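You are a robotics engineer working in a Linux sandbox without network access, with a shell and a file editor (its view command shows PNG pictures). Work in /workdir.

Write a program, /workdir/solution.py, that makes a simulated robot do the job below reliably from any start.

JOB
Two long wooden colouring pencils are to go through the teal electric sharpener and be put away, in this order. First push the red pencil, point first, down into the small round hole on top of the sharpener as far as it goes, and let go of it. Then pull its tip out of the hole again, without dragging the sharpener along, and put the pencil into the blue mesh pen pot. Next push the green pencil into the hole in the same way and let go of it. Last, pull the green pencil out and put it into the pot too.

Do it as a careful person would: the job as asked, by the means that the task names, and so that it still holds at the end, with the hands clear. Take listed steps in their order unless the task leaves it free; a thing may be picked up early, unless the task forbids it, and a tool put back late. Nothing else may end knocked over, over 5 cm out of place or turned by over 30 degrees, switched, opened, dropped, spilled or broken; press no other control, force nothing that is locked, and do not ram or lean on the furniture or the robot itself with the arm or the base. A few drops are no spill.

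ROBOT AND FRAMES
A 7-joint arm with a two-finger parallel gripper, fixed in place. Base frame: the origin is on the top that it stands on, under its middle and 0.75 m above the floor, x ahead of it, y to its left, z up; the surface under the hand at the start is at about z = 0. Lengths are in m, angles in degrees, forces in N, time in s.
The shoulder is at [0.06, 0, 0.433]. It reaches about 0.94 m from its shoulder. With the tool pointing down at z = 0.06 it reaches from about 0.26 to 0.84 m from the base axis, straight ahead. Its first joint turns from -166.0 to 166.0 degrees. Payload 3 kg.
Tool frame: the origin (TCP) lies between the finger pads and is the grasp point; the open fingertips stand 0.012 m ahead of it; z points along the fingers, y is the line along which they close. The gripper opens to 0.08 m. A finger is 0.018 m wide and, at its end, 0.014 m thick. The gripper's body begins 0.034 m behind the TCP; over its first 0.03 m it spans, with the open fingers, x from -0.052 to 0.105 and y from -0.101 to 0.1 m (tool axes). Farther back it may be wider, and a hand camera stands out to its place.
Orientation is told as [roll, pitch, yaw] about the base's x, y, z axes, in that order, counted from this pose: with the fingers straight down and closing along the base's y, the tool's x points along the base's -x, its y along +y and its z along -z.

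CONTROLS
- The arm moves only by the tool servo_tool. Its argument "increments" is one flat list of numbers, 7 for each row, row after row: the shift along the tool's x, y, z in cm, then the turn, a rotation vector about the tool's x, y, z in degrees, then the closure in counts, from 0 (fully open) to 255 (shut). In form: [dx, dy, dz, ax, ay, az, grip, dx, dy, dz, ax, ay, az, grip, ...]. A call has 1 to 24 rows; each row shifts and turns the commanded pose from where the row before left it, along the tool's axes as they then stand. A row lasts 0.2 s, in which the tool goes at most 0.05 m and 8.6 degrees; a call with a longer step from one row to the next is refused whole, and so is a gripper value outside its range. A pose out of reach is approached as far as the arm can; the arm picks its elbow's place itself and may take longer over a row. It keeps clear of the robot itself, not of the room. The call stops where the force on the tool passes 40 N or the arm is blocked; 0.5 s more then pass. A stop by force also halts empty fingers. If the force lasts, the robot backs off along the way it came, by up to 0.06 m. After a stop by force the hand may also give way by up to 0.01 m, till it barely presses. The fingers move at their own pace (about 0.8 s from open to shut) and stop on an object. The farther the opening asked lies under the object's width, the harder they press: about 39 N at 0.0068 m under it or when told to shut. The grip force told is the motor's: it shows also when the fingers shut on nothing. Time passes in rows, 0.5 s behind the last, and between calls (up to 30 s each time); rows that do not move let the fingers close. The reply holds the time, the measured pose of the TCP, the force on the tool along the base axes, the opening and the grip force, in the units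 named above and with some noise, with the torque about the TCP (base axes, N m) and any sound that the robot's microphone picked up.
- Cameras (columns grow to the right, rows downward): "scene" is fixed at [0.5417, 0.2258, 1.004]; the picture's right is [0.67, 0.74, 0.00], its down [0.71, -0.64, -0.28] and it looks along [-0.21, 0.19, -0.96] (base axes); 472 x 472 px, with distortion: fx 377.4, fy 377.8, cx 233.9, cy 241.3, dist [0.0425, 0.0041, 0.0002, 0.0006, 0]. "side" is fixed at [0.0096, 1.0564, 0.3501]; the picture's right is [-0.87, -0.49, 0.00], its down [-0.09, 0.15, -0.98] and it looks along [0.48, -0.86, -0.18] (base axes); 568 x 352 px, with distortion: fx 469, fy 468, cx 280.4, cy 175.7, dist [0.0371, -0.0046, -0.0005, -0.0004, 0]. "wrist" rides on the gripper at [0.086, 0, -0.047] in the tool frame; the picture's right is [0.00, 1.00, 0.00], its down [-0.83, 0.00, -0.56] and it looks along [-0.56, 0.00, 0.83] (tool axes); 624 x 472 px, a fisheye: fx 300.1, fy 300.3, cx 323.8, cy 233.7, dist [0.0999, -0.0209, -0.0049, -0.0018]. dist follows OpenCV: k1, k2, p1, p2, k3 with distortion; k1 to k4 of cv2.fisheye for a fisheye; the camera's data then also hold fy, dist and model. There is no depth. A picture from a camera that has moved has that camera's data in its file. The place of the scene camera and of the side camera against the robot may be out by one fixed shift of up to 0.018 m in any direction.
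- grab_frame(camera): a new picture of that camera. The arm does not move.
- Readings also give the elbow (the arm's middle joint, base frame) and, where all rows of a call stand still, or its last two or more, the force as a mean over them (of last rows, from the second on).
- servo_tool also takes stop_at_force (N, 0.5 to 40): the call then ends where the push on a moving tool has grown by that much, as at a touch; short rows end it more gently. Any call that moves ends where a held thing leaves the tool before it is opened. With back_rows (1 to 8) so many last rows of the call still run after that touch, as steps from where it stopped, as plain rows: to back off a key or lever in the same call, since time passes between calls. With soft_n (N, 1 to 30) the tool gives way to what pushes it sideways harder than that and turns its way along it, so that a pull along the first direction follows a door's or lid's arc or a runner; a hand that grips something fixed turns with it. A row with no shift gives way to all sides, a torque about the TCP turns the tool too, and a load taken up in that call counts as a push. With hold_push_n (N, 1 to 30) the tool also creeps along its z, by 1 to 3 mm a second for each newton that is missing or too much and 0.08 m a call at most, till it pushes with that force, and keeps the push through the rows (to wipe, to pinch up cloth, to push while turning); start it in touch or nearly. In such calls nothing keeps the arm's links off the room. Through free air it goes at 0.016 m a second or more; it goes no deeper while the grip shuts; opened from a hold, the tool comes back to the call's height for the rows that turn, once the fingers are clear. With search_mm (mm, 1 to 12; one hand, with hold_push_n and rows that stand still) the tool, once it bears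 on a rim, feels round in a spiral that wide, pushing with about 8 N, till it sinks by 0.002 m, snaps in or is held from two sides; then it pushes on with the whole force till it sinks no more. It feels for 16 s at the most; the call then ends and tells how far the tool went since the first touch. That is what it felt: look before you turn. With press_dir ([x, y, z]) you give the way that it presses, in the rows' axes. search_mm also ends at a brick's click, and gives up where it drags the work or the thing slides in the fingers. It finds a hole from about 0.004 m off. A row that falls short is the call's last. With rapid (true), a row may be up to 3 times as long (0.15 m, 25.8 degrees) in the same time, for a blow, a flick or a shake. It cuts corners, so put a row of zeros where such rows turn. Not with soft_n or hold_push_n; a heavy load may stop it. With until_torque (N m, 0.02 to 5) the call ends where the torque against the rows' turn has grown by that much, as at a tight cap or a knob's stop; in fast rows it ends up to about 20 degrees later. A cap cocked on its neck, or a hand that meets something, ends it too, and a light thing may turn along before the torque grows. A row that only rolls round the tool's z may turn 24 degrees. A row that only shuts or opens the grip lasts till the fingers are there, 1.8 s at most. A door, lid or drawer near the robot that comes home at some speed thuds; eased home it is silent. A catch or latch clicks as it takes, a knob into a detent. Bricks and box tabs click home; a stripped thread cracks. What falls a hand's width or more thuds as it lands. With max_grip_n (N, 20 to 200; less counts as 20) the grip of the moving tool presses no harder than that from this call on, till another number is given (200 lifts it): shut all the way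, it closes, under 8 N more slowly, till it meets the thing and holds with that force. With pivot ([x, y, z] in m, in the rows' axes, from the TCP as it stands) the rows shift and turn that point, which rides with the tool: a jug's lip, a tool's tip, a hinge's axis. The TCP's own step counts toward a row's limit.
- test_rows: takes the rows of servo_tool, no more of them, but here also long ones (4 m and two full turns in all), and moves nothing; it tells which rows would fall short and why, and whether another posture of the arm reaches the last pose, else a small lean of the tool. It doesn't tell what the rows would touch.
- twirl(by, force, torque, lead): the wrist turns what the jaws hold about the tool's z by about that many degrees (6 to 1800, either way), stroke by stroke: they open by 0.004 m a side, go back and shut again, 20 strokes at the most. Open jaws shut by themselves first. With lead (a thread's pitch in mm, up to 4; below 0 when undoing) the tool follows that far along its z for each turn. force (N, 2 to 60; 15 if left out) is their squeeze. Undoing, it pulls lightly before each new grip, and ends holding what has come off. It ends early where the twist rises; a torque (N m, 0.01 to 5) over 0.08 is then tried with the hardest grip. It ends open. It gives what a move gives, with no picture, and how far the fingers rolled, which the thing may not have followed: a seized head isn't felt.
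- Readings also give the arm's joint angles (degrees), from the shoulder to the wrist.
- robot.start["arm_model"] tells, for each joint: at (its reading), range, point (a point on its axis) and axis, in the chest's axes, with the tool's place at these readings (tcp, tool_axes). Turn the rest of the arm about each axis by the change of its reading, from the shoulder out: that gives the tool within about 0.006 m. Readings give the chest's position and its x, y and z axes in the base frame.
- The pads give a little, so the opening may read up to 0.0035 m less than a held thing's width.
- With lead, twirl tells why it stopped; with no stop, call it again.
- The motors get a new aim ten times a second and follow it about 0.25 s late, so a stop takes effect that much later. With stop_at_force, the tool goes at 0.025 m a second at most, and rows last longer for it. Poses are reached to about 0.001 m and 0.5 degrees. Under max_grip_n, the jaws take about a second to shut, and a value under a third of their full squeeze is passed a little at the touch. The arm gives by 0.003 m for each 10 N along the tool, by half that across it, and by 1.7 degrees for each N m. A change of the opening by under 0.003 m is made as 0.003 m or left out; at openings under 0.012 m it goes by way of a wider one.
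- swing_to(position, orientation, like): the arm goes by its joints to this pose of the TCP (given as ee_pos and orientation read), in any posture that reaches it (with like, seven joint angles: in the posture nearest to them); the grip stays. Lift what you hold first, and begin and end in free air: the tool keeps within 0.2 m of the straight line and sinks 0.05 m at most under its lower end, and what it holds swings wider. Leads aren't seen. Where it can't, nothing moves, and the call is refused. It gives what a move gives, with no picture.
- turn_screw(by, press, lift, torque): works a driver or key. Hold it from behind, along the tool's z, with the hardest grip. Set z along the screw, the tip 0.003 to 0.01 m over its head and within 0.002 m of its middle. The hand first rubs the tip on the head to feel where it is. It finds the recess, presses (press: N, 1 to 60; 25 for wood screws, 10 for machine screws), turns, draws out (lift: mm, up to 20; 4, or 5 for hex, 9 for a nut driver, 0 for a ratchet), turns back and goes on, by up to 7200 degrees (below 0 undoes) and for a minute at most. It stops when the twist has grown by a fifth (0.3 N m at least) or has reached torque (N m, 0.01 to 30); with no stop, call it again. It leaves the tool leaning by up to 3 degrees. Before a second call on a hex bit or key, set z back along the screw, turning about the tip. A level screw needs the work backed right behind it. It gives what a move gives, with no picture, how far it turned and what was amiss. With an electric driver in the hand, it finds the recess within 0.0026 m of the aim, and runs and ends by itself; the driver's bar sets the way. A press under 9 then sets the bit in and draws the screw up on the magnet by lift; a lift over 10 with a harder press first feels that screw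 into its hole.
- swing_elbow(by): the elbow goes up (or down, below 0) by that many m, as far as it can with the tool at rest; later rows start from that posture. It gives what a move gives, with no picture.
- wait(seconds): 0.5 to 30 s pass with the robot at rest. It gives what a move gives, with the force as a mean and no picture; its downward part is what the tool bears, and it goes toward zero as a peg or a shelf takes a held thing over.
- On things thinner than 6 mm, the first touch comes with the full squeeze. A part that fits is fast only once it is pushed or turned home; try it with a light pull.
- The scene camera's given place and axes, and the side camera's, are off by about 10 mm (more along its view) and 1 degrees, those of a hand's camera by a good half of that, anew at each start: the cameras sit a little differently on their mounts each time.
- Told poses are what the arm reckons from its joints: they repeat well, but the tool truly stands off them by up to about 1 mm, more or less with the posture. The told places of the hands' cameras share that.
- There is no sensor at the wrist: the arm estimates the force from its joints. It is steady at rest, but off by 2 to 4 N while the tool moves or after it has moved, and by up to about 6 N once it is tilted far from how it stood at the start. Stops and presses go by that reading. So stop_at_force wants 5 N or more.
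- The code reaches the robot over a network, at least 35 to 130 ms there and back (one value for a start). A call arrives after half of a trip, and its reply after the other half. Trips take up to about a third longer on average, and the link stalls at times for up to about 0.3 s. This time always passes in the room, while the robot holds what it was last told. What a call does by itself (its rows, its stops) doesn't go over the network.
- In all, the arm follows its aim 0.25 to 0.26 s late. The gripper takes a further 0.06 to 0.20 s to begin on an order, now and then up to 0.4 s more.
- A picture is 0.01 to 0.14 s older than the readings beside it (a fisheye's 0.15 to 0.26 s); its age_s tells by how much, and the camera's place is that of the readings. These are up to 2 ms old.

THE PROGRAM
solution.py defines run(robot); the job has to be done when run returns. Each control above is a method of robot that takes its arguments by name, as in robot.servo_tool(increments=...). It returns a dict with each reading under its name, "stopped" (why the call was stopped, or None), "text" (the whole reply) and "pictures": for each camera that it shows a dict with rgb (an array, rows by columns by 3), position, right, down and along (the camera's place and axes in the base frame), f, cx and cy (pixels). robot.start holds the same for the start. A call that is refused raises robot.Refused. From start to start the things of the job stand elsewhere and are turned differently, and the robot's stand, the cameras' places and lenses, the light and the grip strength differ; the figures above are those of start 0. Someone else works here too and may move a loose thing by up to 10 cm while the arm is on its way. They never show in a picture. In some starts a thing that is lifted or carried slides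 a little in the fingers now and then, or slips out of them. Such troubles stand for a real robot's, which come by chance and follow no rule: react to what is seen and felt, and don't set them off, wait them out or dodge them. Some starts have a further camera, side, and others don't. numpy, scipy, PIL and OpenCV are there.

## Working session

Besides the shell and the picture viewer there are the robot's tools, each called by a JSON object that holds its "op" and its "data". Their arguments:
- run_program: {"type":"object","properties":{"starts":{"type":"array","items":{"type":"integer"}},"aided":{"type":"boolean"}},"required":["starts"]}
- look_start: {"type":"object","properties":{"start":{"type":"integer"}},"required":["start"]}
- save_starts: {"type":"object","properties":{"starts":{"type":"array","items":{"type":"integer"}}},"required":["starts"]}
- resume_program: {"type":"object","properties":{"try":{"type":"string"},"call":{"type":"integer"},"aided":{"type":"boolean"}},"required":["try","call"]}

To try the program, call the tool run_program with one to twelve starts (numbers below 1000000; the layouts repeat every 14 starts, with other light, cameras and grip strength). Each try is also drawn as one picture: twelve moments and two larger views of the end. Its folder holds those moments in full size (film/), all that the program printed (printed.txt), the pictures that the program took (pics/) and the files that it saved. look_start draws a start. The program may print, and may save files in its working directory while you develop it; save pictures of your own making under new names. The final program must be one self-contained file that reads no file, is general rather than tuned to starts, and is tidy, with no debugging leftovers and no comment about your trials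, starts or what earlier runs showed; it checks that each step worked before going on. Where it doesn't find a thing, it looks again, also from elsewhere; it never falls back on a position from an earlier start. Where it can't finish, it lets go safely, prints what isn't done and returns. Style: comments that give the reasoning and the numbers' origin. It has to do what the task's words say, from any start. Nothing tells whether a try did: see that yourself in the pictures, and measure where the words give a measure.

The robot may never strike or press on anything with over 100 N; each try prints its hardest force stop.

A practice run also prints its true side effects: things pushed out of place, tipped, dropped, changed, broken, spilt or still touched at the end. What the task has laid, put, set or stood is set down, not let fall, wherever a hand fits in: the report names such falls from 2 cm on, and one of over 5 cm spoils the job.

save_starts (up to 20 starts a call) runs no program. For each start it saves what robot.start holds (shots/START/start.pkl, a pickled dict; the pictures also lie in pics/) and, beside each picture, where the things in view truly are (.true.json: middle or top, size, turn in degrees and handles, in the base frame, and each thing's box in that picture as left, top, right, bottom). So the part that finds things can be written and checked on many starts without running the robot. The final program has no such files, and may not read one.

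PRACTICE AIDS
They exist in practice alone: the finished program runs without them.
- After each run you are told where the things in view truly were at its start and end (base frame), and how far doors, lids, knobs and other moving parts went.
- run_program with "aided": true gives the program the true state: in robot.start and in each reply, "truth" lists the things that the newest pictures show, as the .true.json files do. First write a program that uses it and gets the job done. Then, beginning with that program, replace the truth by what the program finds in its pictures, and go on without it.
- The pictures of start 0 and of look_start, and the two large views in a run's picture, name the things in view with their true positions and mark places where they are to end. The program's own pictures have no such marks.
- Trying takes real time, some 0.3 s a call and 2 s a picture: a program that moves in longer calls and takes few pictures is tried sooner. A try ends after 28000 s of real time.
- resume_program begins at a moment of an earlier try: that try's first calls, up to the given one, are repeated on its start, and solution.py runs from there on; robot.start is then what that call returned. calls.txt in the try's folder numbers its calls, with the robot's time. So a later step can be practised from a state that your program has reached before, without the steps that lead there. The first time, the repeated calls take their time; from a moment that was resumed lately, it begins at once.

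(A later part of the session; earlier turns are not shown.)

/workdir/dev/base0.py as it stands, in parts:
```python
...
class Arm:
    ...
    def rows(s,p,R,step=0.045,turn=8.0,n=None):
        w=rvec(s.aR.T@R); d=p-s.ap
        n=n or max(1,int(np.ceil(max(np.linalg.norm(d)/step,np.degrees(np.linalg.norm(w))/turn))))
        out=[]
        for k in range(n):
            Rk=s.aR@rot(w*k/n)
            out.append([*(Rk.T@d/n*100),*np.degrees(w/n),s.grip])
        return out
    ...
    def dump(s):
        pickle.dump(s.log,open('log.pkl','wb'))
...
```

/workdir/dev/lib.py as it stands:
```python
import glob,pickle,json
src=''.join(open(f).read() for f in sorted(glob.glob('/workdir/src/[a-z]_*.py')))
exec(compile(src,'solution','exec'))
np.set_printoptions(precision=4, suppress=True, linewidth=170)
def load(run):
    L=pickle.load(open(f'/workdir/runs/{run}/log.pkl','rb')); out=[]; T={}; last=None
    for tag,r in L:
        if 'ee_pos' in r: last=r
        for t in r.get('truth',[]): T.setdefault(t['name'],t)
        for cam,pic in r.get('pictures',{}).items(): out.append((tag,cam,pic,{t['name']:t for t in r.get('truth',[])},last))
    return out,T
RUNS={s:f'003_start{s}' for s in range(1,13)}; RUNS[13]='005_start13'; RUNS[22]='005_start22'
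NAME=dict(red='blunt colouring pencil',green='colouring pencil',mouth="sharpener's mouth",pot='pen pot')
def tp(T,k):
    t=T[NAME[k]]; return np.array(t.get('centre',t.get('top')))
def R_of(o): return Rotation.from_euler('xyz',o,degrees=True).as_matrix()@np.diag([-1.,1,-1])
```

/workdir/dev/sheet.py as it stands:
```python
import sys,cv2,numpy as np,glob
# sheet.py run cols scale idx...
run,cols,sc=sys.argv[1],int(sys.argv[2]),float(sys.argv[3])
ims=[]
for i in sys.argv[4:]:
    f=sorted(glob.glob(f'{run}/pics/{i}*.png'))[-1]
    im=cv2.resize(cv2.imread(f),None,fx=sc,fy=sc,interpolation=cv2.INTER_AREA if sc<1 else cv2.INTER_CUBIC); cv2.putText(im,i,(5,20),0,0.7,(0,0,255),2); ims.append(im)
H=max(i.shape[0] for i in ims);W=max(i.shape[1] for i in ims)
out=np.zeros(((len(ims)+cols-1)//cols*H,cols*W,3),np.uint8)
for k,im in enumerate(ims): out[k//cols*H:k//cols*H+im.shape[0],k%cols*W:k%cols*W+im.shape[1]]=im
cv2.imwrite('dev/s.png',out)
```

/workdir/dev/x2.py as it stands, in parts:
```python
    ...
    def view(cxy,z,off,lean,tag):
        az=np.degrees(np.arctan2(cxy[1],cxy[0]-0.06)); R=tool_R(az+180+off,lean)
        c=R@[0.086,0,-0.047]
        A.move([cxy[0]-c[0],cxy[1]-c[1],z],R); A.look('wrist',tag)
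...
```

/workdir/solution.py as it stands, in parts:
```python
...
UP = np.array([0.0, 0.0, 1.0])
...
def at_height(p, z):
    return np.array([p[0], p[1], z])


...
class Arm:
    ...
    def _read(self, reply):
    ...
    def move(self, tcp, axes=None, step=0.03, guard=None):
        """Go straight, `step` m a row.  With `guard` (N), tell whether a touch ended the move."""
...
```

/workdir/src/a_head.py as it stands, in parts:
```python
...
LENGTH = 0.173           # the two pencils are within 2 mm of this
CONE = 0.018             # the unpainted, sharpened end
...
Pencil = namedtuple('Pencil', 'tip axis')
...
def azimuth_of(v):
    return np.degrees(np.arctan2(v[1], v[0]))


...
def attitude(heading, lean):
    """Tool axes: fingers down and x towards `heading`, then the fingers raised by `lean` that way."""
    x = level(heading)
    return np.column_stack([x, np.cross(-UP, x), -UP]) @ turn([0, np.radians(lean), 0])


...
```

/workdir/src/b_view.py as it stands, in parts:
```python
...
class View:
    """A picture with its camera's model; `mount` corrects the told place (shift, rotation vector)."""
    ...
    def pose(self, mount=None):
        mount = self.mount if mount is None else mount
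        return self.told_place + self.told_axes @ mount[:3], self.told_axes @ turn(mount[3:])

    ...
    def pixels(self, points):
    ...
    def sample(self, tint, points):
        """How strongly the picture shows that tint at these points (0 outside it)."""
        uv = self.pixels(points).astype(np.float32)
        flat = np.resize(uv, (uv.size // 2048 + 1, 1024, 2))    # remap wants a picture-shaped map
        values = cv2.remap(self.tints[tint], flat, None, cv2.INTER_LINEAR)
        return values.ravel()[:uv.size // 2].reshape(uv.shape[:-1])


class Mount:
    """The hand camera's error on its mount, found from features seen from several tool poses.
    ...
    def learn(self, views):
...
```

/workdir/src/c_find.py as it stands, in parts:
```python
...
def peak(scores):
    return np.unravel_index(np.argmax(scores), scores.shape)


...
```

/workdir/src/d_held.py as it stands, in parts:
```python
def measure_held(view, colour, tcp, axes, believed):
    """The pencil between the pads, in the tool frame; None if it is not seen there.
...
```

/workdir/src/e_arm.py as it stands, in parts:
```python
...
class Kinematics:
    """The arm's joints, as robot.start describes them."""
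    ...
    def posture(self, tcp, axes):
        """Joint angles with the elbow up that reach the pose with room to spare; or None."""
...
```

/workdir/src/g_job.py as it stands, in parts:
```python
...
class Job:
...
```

```bash
cd /workdir && python3 - <<'E'
import pickle
L=pickle.load(open('runs/009_start4/log.pkl','rb'))
for i in (76,79,80,81,82,83,84,85,86,87,91,251,252,253,255,256):
    for t in L[i][1].get('truth',[]):
        if t['name']=='pen pot': print(i,L[i][0],t['centre'],t['yaw'],t['tilt'])
print(L[81][1]['text'])
E
python3 dev/sheet.py runs/009_start4 3 0.8 094 098 103 119 122 126 305 309 314
```

```text
76 pick_up:grab_frame [0.491, 0.395, 0.049] 76.0 0
79 pick_up:grab_frame [0.491, 0.395, 0.049] 76.0 0
80 pick_up:servo_tool [0.491, 0.395, 0.049] 76.0 0
81 pick_up:servo_tool [0.467, 0.475, 0.049] 76.0 0
82 pick_up:wait [0.467, 0.475, 0.049] 76.0 0
83 pick_up:grab_frame [0.467, 0.475, 0.049] 76.0 0
84 pick_up/touch_desk:servo_tool [0.467, 0.475, 0.049] 76.0 0
85 pick_up/touch_desk:servo_tool [0.467, 0.475, 0.049] 76.0 0
86 pick_up:servo_tool [0.467, 0.475, 0.049] 76.0 0
87 pick_up:servo_tool [0.467, 0.475, 0.049] 76.0 0
91 push_in/look_ahead:grab_frame [0.467, 0.475, 0.049] 76.0 0
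251 put_away:grab_frame [0.467, 0.475, 0.049] 76.0 0
252 put_away:servo_tool [0.502, 0.457, 0.049] 87.0 0
253 put_away:wait [0.502, 0.457, 0.049] 87.0 0
255 put_away:servo_tool [0.502, 0.457, 0.049] 87.0 0
256 put_away:servo_tool [0.502, 0.457, 0.049] 87.0 0
clock: 131.3
ee_pos: [0.6074, 0.3961, 0.0699]
orientation: [0.2, -12.0, 135.2]
wrist_force: [-2.2, -2.1, -0.4]
wrist_torque: [0.26, -0.2, 0.03]
width: 0.0256
grip_force: 0.0
joint angles: [27.2, 55.9, 7.9, 88.9, 8.2, 38.7, -110.0]
elbow: [0.328, 0.1509, 0.542]
joints allow a turn about the tool's z of: [250.0, -130.0]
chest position: [0.0001, -0.0, 0.4329]
chest axes: [[1.0, 0.0, 0.0], [0.0, 1.0, 0.0], [0.0, 0.0, 1.0]]
```

View /workdir/dev/s.png

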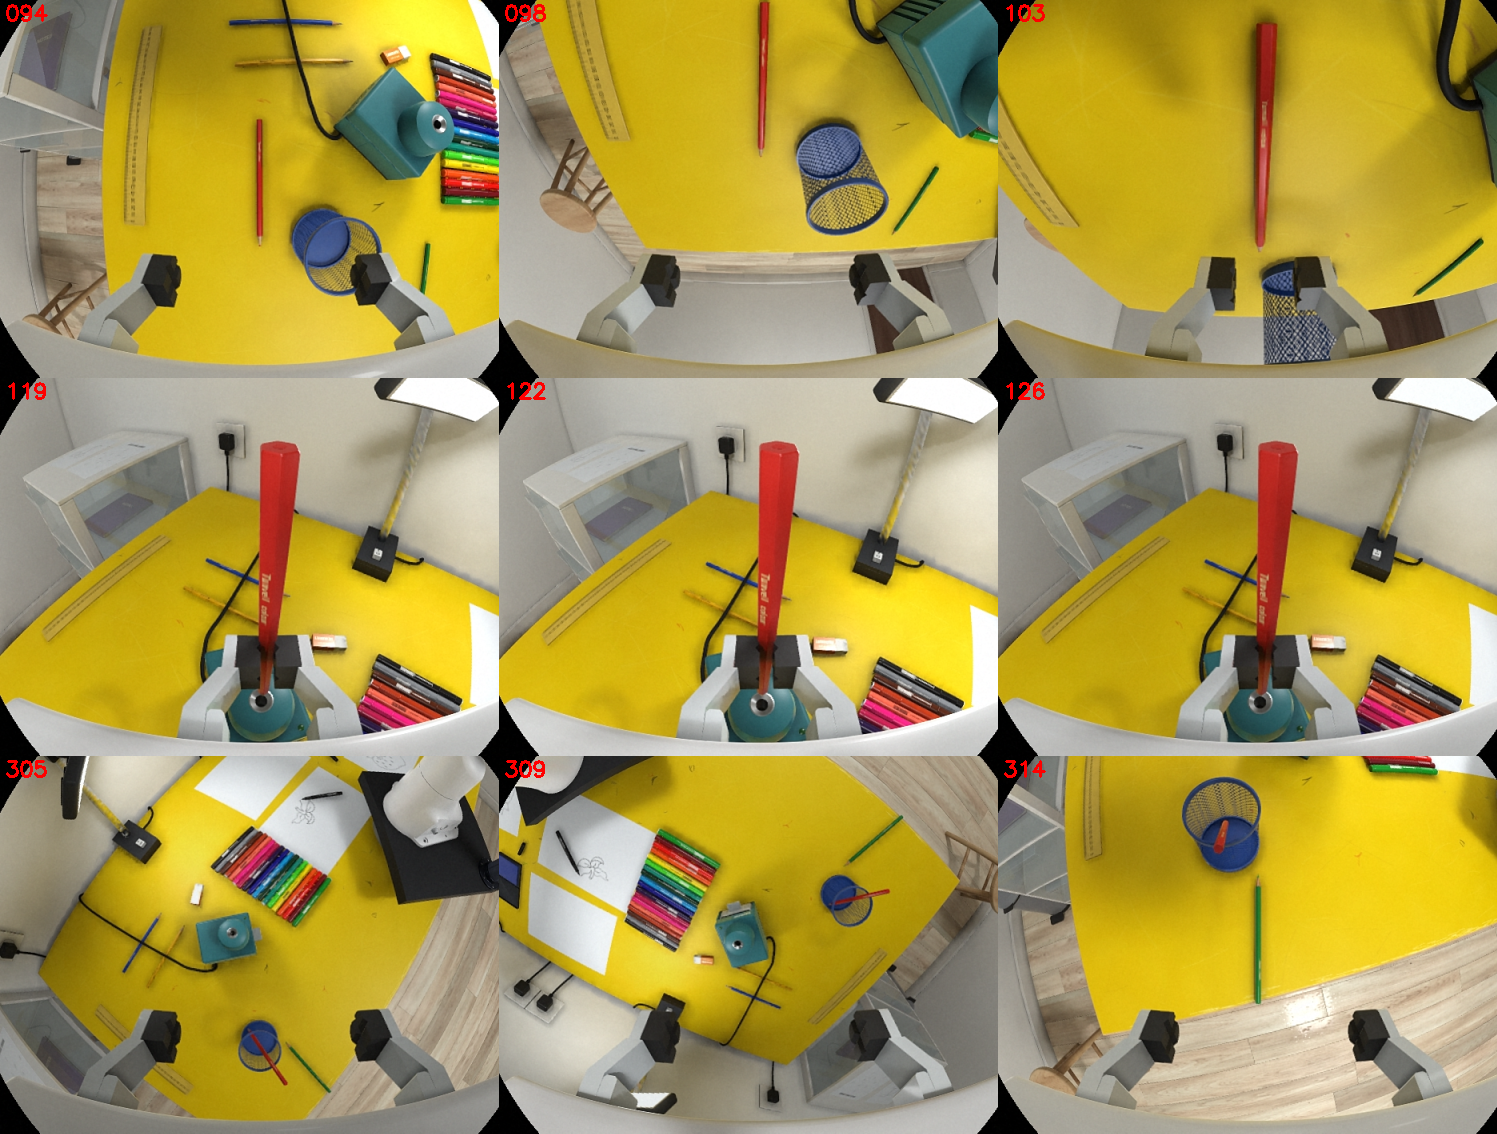

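```bash
cd /workdir && sed -n '158,178p' runs/009_start4/out.txt | cut -c1-170; python3 - <<'E'
import pickle
L=pickle.load(open('runs/009_start4/log.pkl','rb'))
for i in (103,104,125,126,150,153,154,155,156):
    print(i,L[i][0],L[i][1].get('ee_pos'),[ (t['centre'],t['yaw'],t['tilt'],t['foot_top_z'],t['size']) for t in L[i][1].get('truth',[]) if t['name'].startswith('blunt')])
print([t for t in L[103][1]['truth'] if 'mouth' in t['name']])
E
```

```text
    > find_potted ['green'] None 0.2s
    > choose  -43.489 0.0s
  139 push_in/look_ahead:swing_to 214.9 [0.4558, 0.3674, 0.3505] [-0.1, 54.0, 136.3] F [-0.4, -0.7, -0.3] w 0.0059  
    > mount [-3.2  2.9 -6.5] [ 0.02  0.32 -0.2 ] 7 2131
    > find_mouth  [0.5167 0.2275 0.118 ] 0.0s
  142 push_in:servo_tool 218.2 [0.5107, 0.2354, 0.2689] [0.5, 79.7, 137.3] F [-0.9, -0.7, -0.7] w 0.0059  
    > measure_held ['red'] Pencil([-89.    0.9  26.4],[ 0.984 -0.002 -0.178]) 0.0s
    > find_mouth  [0.5155 0.228  0.118 ] 0.0s
  145 push_in/aim_at_mouth:servo_tool 220.4 [0.5087, 0.2348, 0.2256] [0.6, 79.7, 137.4] F [0.9, 0.4, -1.1] w 0.0059  
    > measure_held ['red'] Pencil([-89.9   1.1  27. ],[ 0.983 -0.003 -0.183]) 0.0s
    > find_mouth  [0.5152 0.2285 0.118 ] 0.0s
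  148 push_in/aim_at_mouth:servo_tool 222.3 [0.5084, 0.2361, 0.2258] [-2.1, 79.8, 134.2] F [0.4, -1.1, -1.1] w 0.0059  
    > measure_held ['red'] Pencil([-90.3   0.8  26.7],[ 0.984 -0.003 -0.179]) 0.0s
    > find_mouth  [0.5157 0.228  0.118 ] 0.0s
  151 push_in:servo_tool 227.8 [0.5078, 0.2372, 0.1816] [-1.9, 79.4, 134.3] F [1.7, 0.1, -0.6] w 0.0059  
  152 push_in:servo_tool 230.9 [0.5086, 0.237, 0.1732] [-1.9, 79.4, 134.3] F [1.0, -0.9, 0.6] w 0.0059 stopped in row 13: the force on the tool changed by as much as was 
  153 push_in:servo_tool 232.8 [0.5086, 0.2371, 0.173] [-1.5, 79.4, 134.7] F [1.8, -0.2, -1.0] w 0.0699  
  154 look_at_standing:servo_tool 233.8 [0.4793, 0.2646, 0.1729] [-1.4, 79.4, 134.7] F [0.5, -1.8, -2.0] w 0.0699  
  155 look_at_standing:servo_tool 235.0 [0.4943, 0.2822, 0.2518] [0.6, 78.2, 137.4] F [0.7, -0.1, -3.1] w 0.0699  
  158 look_at_standing:servo_tool 237.0 [0.4595, 0.2464, 0.251] [-1.4, 77.8, 135.3] F [0.0, 0.4, -2.3] w 0.0699  
    > find_mouth  [0.516 0.228 0.118] 0.0s
103 push_in/aim_at_mouth:grab_frame None [([0.516, 0.229, 0.22], -131.0, 179, [0.134, 0.306], [0.008, 0.007, 0.171])]
104 push_in:servo_tool [0.5064, 0.2307, 0.1893] [([0.517, 0.229, 0.185], -133.0, 180, [0.1, 0.271], [0.008, 0.007, 0.171])]
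125 push_in/aim_at_mouth:grab_frame None [([0.516, 0.229, 0.221], -133.0, 179, [0.135, 0.306], [0.008, 0.007, 0.171])]
126 push_in:servo_tool [0.5063, 0.2315, 0.1898] [([0.516, 0.229, 0.186], -134.0, 180, [0.1, 0.271], [0.008, 0.007, 0.171])]
150 push_in/aim_at_mouth:grab_frame None [([0.517, 0.228, 0.22], -164.0, 180, [0.135, 0.306], [0.008, 0.007, 0.171])]
153 push_in:servo_tool [0.5086, 0.2371, 0.173] [([0.516, 0.224, 0.166], -164.0, 176, [0.081, 0.252], [0.008, 0.007, 0.171])]
154 look_at_standing:servo_tool [0.4793, 0.2646, 0.1729] [([0.516, 0.224, 0.166], -164.0, 176, [0.081, 0.252], [0.008, 0.007, 0.171])]
155 look_at_standing:servo_tool [0.4943, 0.2822, 0.2518] [([0.516, 0.224, 0.166], -164.0, 176, [0.081, 0.252], [0.008, 0.007, 0.171])]
156 look_at_standing:wait [0.4943, 0.2823, 0.2515] [([0.516, 0.224, 0.166], -164.0, 176, [0.081, 0.252], [0.008, 0.007, 0.171])]
[{'name': "sharpener's mouth", 'top': [0.516, 0.229, 0.08], 'size': [0.01, 0.01], 'yaw': -87.0}]
```

```bash
cd /workdir && sed -n '100,106p' runs/009_start4/calls.txt | cut -c1-200; cat > dev/exp1.py <<'E'

def run(robot):
    import traceback
    class A(Arm):
        def __init__(s, robot):
            s.robot=robot; s.closure=255; s.held=None; s._read(robot.wait(seconds=0.5))
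    arm=A(robot)
    arm.move(at_height(arm.tcp,0.197),step=0.005)
    for k in range(20):
        d=(-0.001*UP)@arm.axes*100
        r=robot.servo_tool(increments=[*d,0,0,0,255]); arm._read(r)
        T={t['name']:t for t in r['truth']}; p=T.get('blunt colouring pencil',{})
        print(r['ee_pos'],r['wrist_force'],p.get('centre'),p.get('tilt'),p.get('foot_top_z'),T.get("sharpener's mouth",{}).get('top'),(r['stopped'] or '')[:60])
        if r['wrist_force'][2]>25 or r['stopped']: break
E
cat src/[a-e]_*.py dev/exp1.py > solution.py
```

```text
100 154.1 s grab_frame
101 154.9 s servo_tool
102 155.9 s wait
103 156.0 s grab_frame
104 160.2 s servo_tool
105 161.9 s servo_tool
106 163.1 s servo_tool
```

{"op": "resume_program", "data": {"try": "009_start4", "call": 103, "aided": true}}

```text
start 4: the program ran to its end; ended at 174 s after 22 calls; force stops 0; side effects: pencil red is still touched; picture: runs/010_start4/film.png
truly, at the start (base frame, m): blunt colouring pencil middle [0.604, 0.4, 0.004], turned -135.0 degrees; sharpener's mouth top [0.516, 0.229, 0.08], turned -87.0 degrees; pen pot middle [0.491, 0.395, 0.049], turned 76.0 degrees; colouring pencil middle [0.292, 0.345, 0.004], turned -135.0 degrees; left lamp head middle [0.694, -0.045, 0.332], turned to 0.0 degrees (shut 0.0, open -35.0); electric pencil sharpener middle [0.534, 0.23, 0.059], turned -87.0 degrees; shavings tray middle [0.503, 0.228, 0.027], turned -87.0 degrees; eraser middle [0.594, 0.106, 0.006], turned -110.0 degrees; magenta felt pen cap middle [0.487, 0.082, 0.006], turned -50.0 degrees; felt pen cap middle [0.428, 0.142, 0.006], turned -49.0 degrees; rust felt pen cap middle [0.504, 0.061, 0.006], turned -50.0 degrees; navy felt pen middle [0.42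, 0.081, 0.006], turned 41.0 degrees; felt pen middle [0.432, 0.071, 0.006], turned -49.0 degrees; raspberry felt pen middle [0.442, 0.062, 0.006], turned -50.0 degrees; sky felt pen middle [0.411, 0.092, 0.006], turned -49.0 degrees; forest felt pen middle [0.4, 0.1, 0.006], turned -49.0 degrees
truly, at the end (base frame, m): blunt colouring pencil middle [0.516, 0.228, 0.173], turned -132.0 degrees; sharpener's mouth top [0.516, 0.229, 0.08], turned -87.0 degrees; pen pot middle [0.467, 0.475, 0.049], turned 76.0 degrees; colouring pencil middle [0.292, 0.345, 0.004], turned -135.0 degrees; electric pencil sharpener middle [0.534, 0.23, 0.059], turned -87.0 degrees; shavings tray middle [0.503, 0.228, 0.027], turned -87.0 degrees; felt pen cap middle [0.428, 0.142, 0.006], turned -49.0 degrees; magenta felt pen cap middle [0.487, 0.082, 0.006], turned -50.0 degrees; eraser middle [0.594, 0.106, 0.006], turned -110.0 degrees; lime felt pen middle [0.381, 0.12, 0.006], turned -49.0 degrees; felt pen middle [0.372, 0.13, 0.006], turned -48.0 degrees; forest felt pen middle [0.4, 0.1, 0.006], turned -49.0 degrees; sky felt pen middle [0.411, 0.092, 0.006], turned -49.0 degrees; felt pen middle [0.362, 0.142, 0.006], turned -48.0 degrees; navy felt pen middle [0.42, 0.081, 0.006], turned 41.0 degrees; felt pen middle [0.352, 0.151, 0.006], turned -48.0 degrees
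truly, parts that move: left lamp head turns from 0 (shut) to -35 (open) degrees: 0 at the start, 0 to 0 on the way, 0 at the end; left table drawer slides from 0 (shut) to 320 (open) mm: 0 at the start, 0 to 0 on the way, 0 at the end
[0.5061, 0.2299, 0.1965] [1.5, -0.5, -2.1] [0.516, 0.228, 0.192] 179 [0.106, 0.278] [0.516, 0.229, 0.08] 
[0.5062, 0.2301, 0.1951] [1.2, -0.1, -1.3] [0.516, 0.228, 0.191] 179 [0.105, 0.277] [0.516, 0.229, 0.08] 
[0.5063, 0.2299, 0.1942] [1.8, -1.3, -0.9] [0.516, 0.228, 0.19] 179 [0.104, 0.276] [0.516, 0.229, 0.08] 
[0.5062, 0.2301, 0.193] [1.8, -0.7, -0.7] [0.516, 0.228, 0.189] 179 [0.103, 0.274] [0.516, 0.229, 0.08] 
[0.5062, 0.23, 0.192] [1.9, -1.0, -2.1] [0.516, 0.228, 0.188] 179 [0.102, 0.273] [0.516, 0.229, 0.08] 
[0.5061, 0.2301, 0.1909] [1.2, -0.7, -2.8] [0.516, 0.228, 0.187] 179 [0.101, 0.272] [0.516, 0.229, 0.08] 
[0.5061, 0.2303, 0.1905] [1.4, 0.1, 0.5] [0.516, 0.228, 0.186] 179 [0.101, 0.272] [0.516, 0.229, 0.08] 
[0.5061, 0.2303, 0.1902] [1.0, 0.2, 2.3] [0.516, 0.228, 0.186] 179 [0.1, 0.272] [0.516, 0.229, 0.08] 
[0.506, 0.2306, 0.19] [0.3, 0.0, 5.8] [0.516, 0.229, 0.186] 179 [0.1, 0.272] [0.516, 0.229, 0.08] 
[0.5058, 0.2302, 0.187] [2.4, 0.7, -2.5] [0.516, 0.228, 0.183] 179 [0.097, 0.268] [0.516, 0.229, 0.08] 
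[0.5057, 0.2302, 0.1857] [2.5, -0.2, -2.5] [0.516, 0.228, 0.181] 179 [0.096, 0.267] [0.516, 0.229, 0.08] 
[0.5055, 0.2302, 0.1846] [2.4, -0.8, -3.6] [0.516, 0.228, 0.18] 179 [0.095, 0.266] [0.516, 0.229, 0.08] 
[0.5057, 0.2297, 0.1837] [1.6, 1.7, -3.5] [0.516, 0.228, 0.179] 179 [0.094, 0.265] [0.516, 0.229, 0.08] 
[0.5053, 0.2302, 0.1823] [2.5, -0.3, -3.1] [0.516, 0.228, 0.178] 179 [0.092, 0.264] [0.516, 0.229, 0.08] 
[0.5055, 0.2299, 0.1815] [1.0, 1.6, -2.6] [0.516, 0.228, 0.177] 179 [0.092, 0.263] [0.516, 0.229, 0.08] 
[0.5053, 0.2302, 0.1803] [1.6, 0.7, -2.5] [0.516, 0.228, 0.176] 179 [0.09, 0.262] [0.516, 0.229, 0.08] 
[0.5053, 0.2303, 0.1803] [1.2, 0.2, -3.2] [0.516, 0.228, 0.176] 179 [0.09, 0.262] [0.516, 0.229, 0.08] 
[0.5055, 0.2303, 0.1789] [1.7, -1.7, -1.0] [0.516, 0.228, 0.175] 179 [0.089, 0.26] [0.516, 0.229, 0.08] 
[0.5059, 0.23, 0.178] [1.6, -0.9, -1.6] [0.516, 0.228, 0.174] 179 [0.088, 0.259] [0.516, 0.229, 0.08] 
[0.5056, 0.2303, 0.1768] [3.0, -1.6, -3.0] [0.516, 0.228, 0.173] 179 [0.087, 0.258] [0.516, 0.229, 0.08]
```

```bash
cd /workdir && cat >> dev/lib.py <<'E'
def held_set(runs):
    """Views with a held pencil: (run, call, tag, view, colour, tcp, axes, true Pencil in the tool frame, Pencil at the grasp)."""
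    import os; out=[]
    for run in runs:
        f=f'/workdir/dev/held_{run}.pkl'
        if not os.path.exists(f):
            L=pickle.load(open(f'/workdir/runs/{run}/log.pkl','rb')); M=Mount(); rows=[]; last=None; depth=0.011; grasp=None; gid=0
            M.learn([View(r['pictures']['wrist'],M.error) for tag,r in L[1:] if 'wrist' in r.get('pictures',{}) and ('survey' in tag or 'look_ahead' in tag or 'pick_up' in tag)][:8])
            for i,(tag,r) in enumerate(L):
                if 'ee_pos' in r:
                    if last and last['width']>0.012>r['width']: depth=0.003 if 'pull_out' in tag else 0.0105; gid=i
                    last=r
                if 'wrist' in r.get('pictures',{}) and 0.004<last['width']<0.012:
                    tcp=np.array(last['ee_pos']); R=R_of(last['orientation']); c=[]
                    for t in r.get('truth',[]):
                        if 'colouring pencil' in t['name']:
                            m=(np.array(t['centre'])-tcp)@R
                            if np.linalg.norm(m)<0.1 and abs(m[1])<0.003: c.append((abs(m[1]),m,t))
                    if not c: continue
                    _,m,t=min(c,key=lambda x:x[0]); ph=np.radians(np.arange(-30,60,.1)); ax=np.column_stack([np.cos(ph),0*ph,-np.sin(ph)])
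                    tilt=np.degrees(np.arccos(np.clip(-(ax@R.T)[:,2],-1,1)))
                    k=np.argmin(((tilt-t['tilt'])/.5)**2+((m[2]+m[0]*np.tan(ph)-depth)/.0015)**2+((np.degrees(ph)-12)/8)**2)
                    rows.append((run,i,tag,r['pictures']['wrist'],M.error.copy(),'red' if t['name'][0]=='b' else 'green',tcp,R,m-t['size'][2]/2*ax[k],ax[k],gid,t['size'][2]))
            pickle.dump(rows,open(f,'wb'))
        out+=pickle.load(open(f,'rb'))
    return out
E
cat > dev/t.py <<'E'
from lib import *
S=held_set([f'009_start{s}' for s in range(1,7)]+['008_start0'])
tiles=[]
for run,i,tag,pic,err,col,tcp,R,tip,ax,gid,ln in S:
    if 'put_away' not in tag: continue
    v=View(pic,err); im=pic['rgb'][...,::-1].copy()
    u=v.pixels(tcp+R@(tip+CONE*ax)); cx=int(u[0])
    t=cv2.resize(im[270:470,cx-25:cx+25],None,fx=2,fy=2,interpolation=cv2.INTER_CUBIC)
    y=int((u[1]-270+.5)*2); cv2.line(t,(0,y),(20,y),(255,255,255),1)
    cv2.putText(t,f'{run[-1]}:{i}',(2,14),0,.5,(0,0,255),1); tiles.append(t)
tiles=tiles[:48]
while len(tiles)%16: tiles.append(0*tiles[0])
cv2.imwrite('s.png',np.vstack([np.hstack(tiles[k:k+16]) for k in range(0,len(tiles),16)])); print(len(tiles))
E
cd dev; python3 t.py
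```

```text
48
```

View /workdir/dev/s.png

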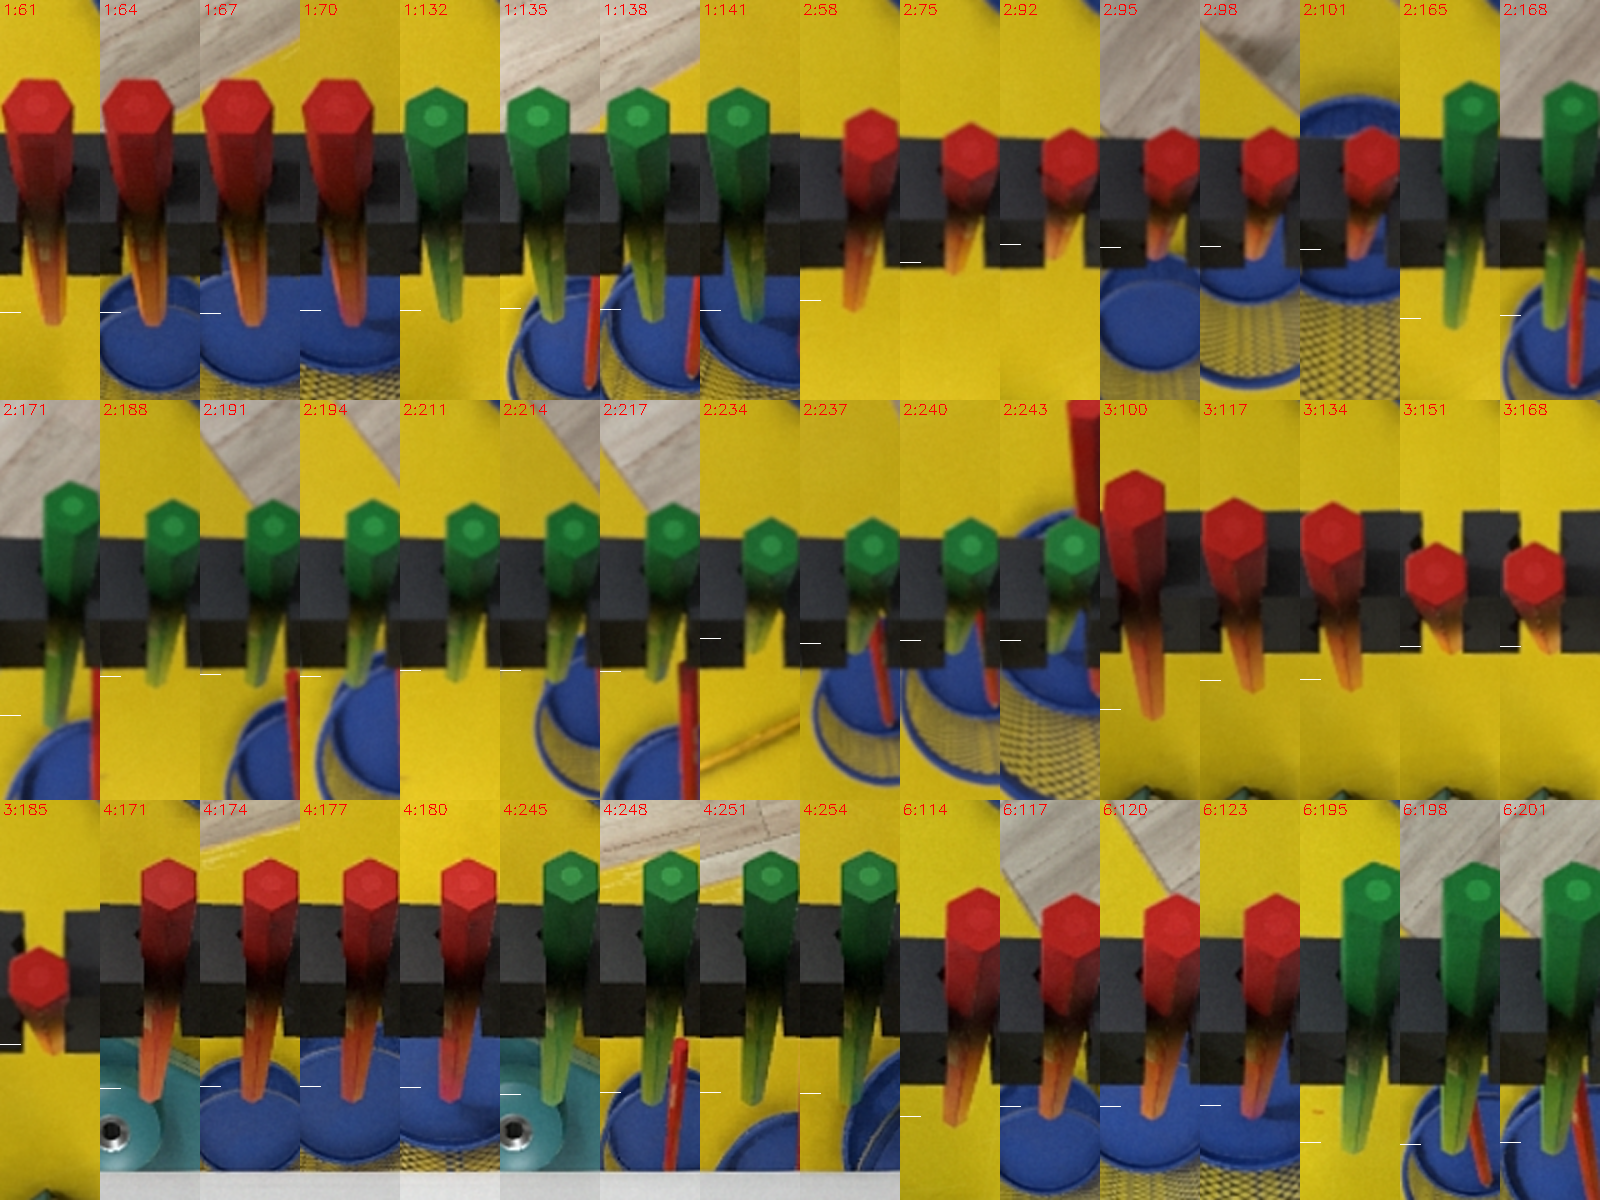

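```bash
cd /workdir && cat > dev/new_held.py <<'E'
def measure_held2(view, colour, tcp, axes, believed, dbg=None):
    eye = (view.pose()[0] - tcp) @ axes
    bearings = np.radians(np.arange(14, 100, 0.1))      # from the tool's -x towards its z
    rays = np.column_stack([-np.cos(bearings), 0 * bearings, np.sin(bearings)])
    across = np.arange(-0.0084, 0.0085, 0.0004)

    def shape(x):
        """From its slope in the plane, the point's distance from the pads and its depth in them."""
        axis = np.array([np.cos(x[0]), 0, -np.sin(x[0])])
        return Pencil(np.array([0, 0, x[2]]) - x[1] * axis, axis)

    def strip(pencil, tints):
        """Along the pencil's line: x, and by how much a 4 mm core differs from either side, for shifts of +-2 mm."""
        away = np.array([-pencil.axis[2], 0, pencil.axis[0]])
        reach = np.clip((pencil.tip - eye) @ away / np.maximum(rays @ away, 1e-3), 0.03, pencil_far(pencil))
        line = eye * [1, 0, 1] + reach[:, None] * rays
        points = tcp + (line[:, None] + across[:, None] * [0, 1, 0]) @ axes.T
        values = np.dstack([view.sample(tint, points) for tint in tints])
        core, flank = (cv2.blur(values, (n, 1)).reshape(values.shape) for n in (11, 3))
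        return line[:, 0], core[:, 15:-15], flank[:, 1:-29], flank[:, 29:-1]

    def pencil_far(p): return np.linalg.norm(p.tip - eye)

    def fit(seen):
        def misfit(x):
            tip, axis = shape(x)
            rim = 0.0033 * np.array([-axis[2], 0, axis[0]])     # the outline is one edge of each end
            ends = np.array([tip + LENGTH * axis + rim, tip + CONE * axis - rim]) - eye
            errors = (np.arctan2(ends[:, 2], -ends[:, 0])[:len(seen)] - seen) / np.radians([0.4, 0.2])[:len(seen)]
            return np.r_[errors, (x - start) / [0.1, 0.004, 0.001]]
        r = least_squares(misfit, start, x_scale=[0.1, 0.01, 0.01])
        return shape(r.x), r.cost

    out = -believed.tip[0] / believed.axis[0]
    start = np.array([-np.arcsin(believed.axis[2]), out, believed.tip[2] + out * believed.axis[2]])
    x, core, left, right = strip(believed, [colour])
    own = (core - np.maximum(left, right))[..., 0]
    own = core[:, 6, 0] - np.minimum(left, right)[:, 6, 0] * 0
    near = np.flatnonzero(x > 0.004)
    strength = np.percentile(own[near[:100]], 80)
    last = near[np.argmax(np.cumsum(own[near] - 0.55 * strength))]
    if strength < 0.12: return None
    rough, _ = fit(bearings[[last]])
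    x, core, left, right = strip(rough, ['red', 'green', 'warm'])
    differs = np.minimum(np.linalg.norm(core - left, axis=-1), np.linalg.norm(core - right, axis=-1))
    if colour == 'green': differs *= core[..., 0] < 0.2
    far = np.flatnonzero(x < -0.02)[::-1]
    total = np.cumsum(np.minimum(differs[far], 0.2) - 0.09, 0)
    end = far[peak(total)[0]]
    fine, cost = fit(bearings[[last, end]])
    if dbg is not None: dbg.update(rough=rough, cost=cost, total=total.max(), strength=strength, b=np.degrees(bearings[[last, end]]))
    return fine
E
cat > dev/t.py <<'E'
from lib import *
exec(open('new_held.py').read())
S=held_set([f'009_start{s}' for s in range(1,7)]+['008_start0'])
first={}
from collections import defaultdict
E=defaultdict(list)
for run,i,tag,pic,err,col,tcp,R,tip,ax,gid,ln in S:
    if ax[0]<0 or 'survey' in tag or 'lay_down' in tag: continue
    if (run,gid) not in first:
        a=np.array([np.cos(np.radians(12)),0,-np.sin(np.radians(12))]); out=-tip[0]/ax[0]
        first[run,gid]=Job.BEST_HOLD if 'pull_out' in tag else Pencil(np.array([0,0,.0108])-out*a,a)
    bel=first[run,gid]; v=View(pic,err); d={}
    o=measure_held(v,col,tcp,R,bel); n=measure_held2(v,col,tcp,R,bel,d)
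    e=[None if p is None else ((p.tip-tip)*1000) for p in (o,n,d.get('rough'))]
    f=lambda x:'  None     ' if x is None else '%5.1f %5.1f'%(x[0],x[2])
    if any(x is None or np.linalg.norm(x)>5 for x in e): print(run[-1],i,tag[:22].ljust(22),col[0],'true ang %4.1f'%np.degrees(np.arcsin(-ax[2])),'old',f(e[0]),'new',f(e[1]),'rough',f(e[2]),'cost %.1f tot %.1f'%(d.get('cost',-1),d.get('total',-1)),d.get('b'))
    for k,x in zip('onr',e): E[k].append(99 if x is None else np.linalg.norm(x))
for k in E: print(k,len(E[k]),np.percentile(E[k],[50,75,90,97,100]).round(1))
E
cd dev; python3 t.py
```

```text
1 37 push_in/aim_at_mouth:g r true ang 11.8 old  -4.5  -0.8 new  -4.1  -0.9 rough  -0.3   5.8 cost 0.4 tot 11.0 [48.5 20.9]
2 34 push_in/aim_at_mouth:g r true ang 13.3 old   0.9  -2.5 new   1.2  -2.6 rough  -0.3  -5.2 cost 0.1 tot 9.1 [48.4 22. ]
2 92 put_away/look_ahead:gr r true ang 22.2 old  -0.2  -6.5 new   1.9  -6.0 rough  -0.1  -8.4 cost 1.3 tot 4.2 [36.5 24.5]
2 95 put_away:grab_frame    r true ang 21.6 old   3.6  -2.9 new   4.6  -2.9 rough  -0.1  -8.4 cost 1.6 tot 3.4 [36.7 25.2]
2 98 put_away:grab_frame    r true ang 22.0 old   3.7  -2.5 new   4.5  -3.4 rough   0.9  -7.7 cost 1.6 tot 3.6 [36.7 25.2]
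2 101 put_away:grab_frame    r true ang 21.6 old   4.3  -1.4 new   4.5  -2.0 rough   0.7  -6.4 cost 1.6 tot 3.6 [36.6 25.2]
2 168 put_away:grab_frame    g true ang 11.2 old  -5.1 -22.3 new   2.3  -2.6 rough   3.8   0.3 cost 0.1 tot 9.3 [40.8 19. ]
2 188 put_away/look_ahead:gr g true ang 17.2 old   7.4  -2.2 new   6.4  -2.8 rough   1.9  -9.2 cost 0.6 tot 4.7 [39.1 22.8]
2 191 put_away:grab_frame    g true ang 17.1 old  -0.1 -12.2 new   5.6  -3.9 rough   2.2  -8.7 cost 0.4 tot 5.2 [39.1 22.6]
2 194 put_away:grab_frame    g true ang 16.7 old   6.3  -2.5 new   6.2  -2.5 rough   2.4  -8.0 cost 0.5 tot 5.4 [39.1 22.8]
2 211 put_away/look_ahead:gr g true ang 18.1 old   8.0  -3.1 new   7.3  -3.8 rough   2.8 -10.1 cost 0.7 tot 4.6 [38.8 23.2]
2 214 put_away:grab_frame    g true ang 17.9 old -11.5 -40.1 new -10.0 -37.1 rough   2.3  -9.4 cost 4.0 tot 5.6 [38.8 14.8]
2 217 put_away:grab_frame    g true ang 17.5 old   7.9  -2.3 new   6.6  -3.2 rough   2.2  -9.4 cost 0.7 tot 4.2 [38.8 23.1]
2 234 put_away/look_ahead:gr g true ang 22.5 old   3.9 -11.4 new   5.5 -10.1 rough   1.7 -14.8 cost 1.2 tot 4.1 [37.4 24.6]
2 237 put_away:grab_frame    g true ang 22.0 old -16.2 -47.2 new   6.4  -7.7 rough   1.7 -13.3 cost 1.3 tot 3.1 [37.4 24.8]
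2 240 put_away:grab_frame    g true ang 22.3 old   5.9  -8.8 new   9.5  -5.2 rough   2.3 -13.5 cost 2.1 tot 2.9 [37.4 25.9]
2 243 put_away:grab_frame    g true ang 22.1 old   7.7  -8.3 new  10.0  -5.6 rough   0.9 -16.6 cost 2.7 tot 2.3 [37.5 25.8]
3 95 pull_out:grab_frame    r true ang 12.4 old  -3.8  -0.3 new  -2.9  -1.0 rough   2.3   8.4 cost 0.9 tot 10.7 [42.1 19.6]
3 100 put_away/look_ahead:gr r true ang 11.9 old  -1.9   0.5 new  -1.3  -0.1 rough   3.1   7.7 cost 0.6 tot 10.1 [42.  19.7]
3 117 put_away/look_ahead:gr r true ang 17.0 old  -4.3   1.1 new  -2.3   0.4 rough   4.7   9.7 cost 2.3 tot 7.2 [39.4 22.3]
3 134 put_away/look_ahead:gr r true ang 16.7 old  -4.4   1.7 new  -2.2   0.9 rough   6.0  11.5 cost 2.8 tot 6.4 [39.  22.4]Traceback (most recent call last):
  File "/workdir/dev/t.py", line 13, in <module>
    o=measure_held(v,col,tcp,R,bel); n=measure_held2(v,col,tcp,R,bel,d)
  File "solution", line 410, in measure_held
IndexError: index 20 is out of bounds for axis 0 with size 20
```

```bash
cd /workdir && grep -h "plan_grasp\|bare_spot" runs/009_start{3,6}/out.txt | cut -c1-100; cat > dev/t2.py <<'E'
from lib import *
L=pickle.load(open('/workdir/runs/009_start5/log.pkl','rb')); K=Kinematics(L[0][1])
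print(K.limits)
spot=np.array([.3962,.325,0])
for way in (1,-1):
  for sl in (12,-12):
    axes=attitude(azimuth_of(spot)-90*way,-sl)
    for z in (.014,.2,.35): print(way,sl,z,K.posture(at_height(spot,z),axes))
for h in range(0,360,30): print(h,K.posture(at_height(spot,.35),attitude(azimuth_of(spot)+h,-12)))
E
cd dev; python3 t2.py
```

```text
    > plan_grasp ['red'] (0.070,-1) 0.1s
    > plan_grasp ['red'] (0.070,-1) 0.1s
    > bare_spot  [0.4361 0.4269 0.    ] 0.0s
    > plan_grasp ['red'] (0.100,1) 0.1s
    > plan_grasp ['red'] (0.100,1) 0.1s
    > plan_grasp ['red'] (0.085,-1) 0.1s
    > plan_grasp ['red'] (0.085,-1) 0.1s
    > bare_spot  [0.4415 0.3249 0.    ] 0.0s
    > plan_grasp ['red'] (0.105,1) 0.1s
    > plan_grasp ['red'] (0.110,1) 0.1s
    > plan_grasp ['green'] (0.135,1) 0.1s
    > plan_grasp ['green'] (0.135,1) 0.1s
[[-164.  164.]
 [ -99.   99.]
 [-164.  164.]
 [   6.  174.]
 [-164.  164.]
 [ -33.  179.]
 [-209.  119.]]
1 12 0.014 [  24.2463   46.3062   15.899   132.7215   10.5578    2.9676 -104.4412]
1 12 0.2 [  26.8187   13.0132   15.5117  143.2249   20.4802   25.0834 -106.0672]
1 12 0.35 [  32.9998   -7.2305    7.7176  140.1294   17.5083   48.1043 -100.5403]
1 -12 0.014 [ 62.62    45.9224 -14.834  131.7976 -10.5326   6.0065 -66.9075]
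1 -12 0.2 [ 60.1421  13.2988 -14.1642 142.0287 -19.0114  27.8041 -65.9604]
1 -12 0.35 [ 54.7873  -6.3452  -7.3225 138.6961 -16.5216  50.5148 -70.9712]
-1 12 0.014 [ 62.6228  45.9207 -14.8356 131.8047 -10.5332   6.0015 113.0945]
-1 12 0.2 [ 60.144   13.294  -14.166  142.036  -19.0149  27.8017 114.    ]
-1 12 0.35 [ 54.7878  -6.3517  -7.3223 138.7034 -16.5227  50.5143 109.0305]
-1 -12 0.014 [ 24.2441  46.3047  15.9007 132.7286  10.5584   2.9624  75.5576]
-1 -12 0.2 [ 26.8173  13.0086  15.5139 143.2323  20.4841  25.0809  73.9298]
-1 -12 0.35 [ 32.9998  -7.2371   7.7177 140.1367  17.5097  48.1038  79.4587]
0 [  43.2382   -1.249     0.4722  130.7088    1.0247   62.5115 -176.2125]
30 [  47.9493   -1.7721   -2.2877  131.5258   -5.547    61.3753 -200.5513]
60 None
90 [ 54.7878  -6.3517  -7.3223 138.7034 -16.5227  50.5143 109.0305]
120 [ 54.6871  -9.0575  -8.0619 143.2115 -18.3619  42.5409  80.5301]
150 [ 51.0719 -10.9814  -5.9471 146.9658 -14.2156  34.9941  46.8056]
180 [ 45.0373 -11.7424  -0.9221 148.8466  -2.3053  30.9534   6.618 ]
210 [ 38.7301 -11.3443   4.5876 147.8191  11.2363  33.1744 -34.901 ]
240 [ 34.0513  -9.7611   7.8098 144.504   17.8609  40.0243 -70.7127]
270 [  32.9998   -7.2305    7.7176  140.1294   17.5083   48.1043 -100.5403]
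300 [  34.7152   -4.4353    5.9946  135.684    13.3739   55.2954 -126.9475]
330 [  38.4035   -2.2281    3.4528  132.2392    7.5289   60.3649 -151.8316]
```

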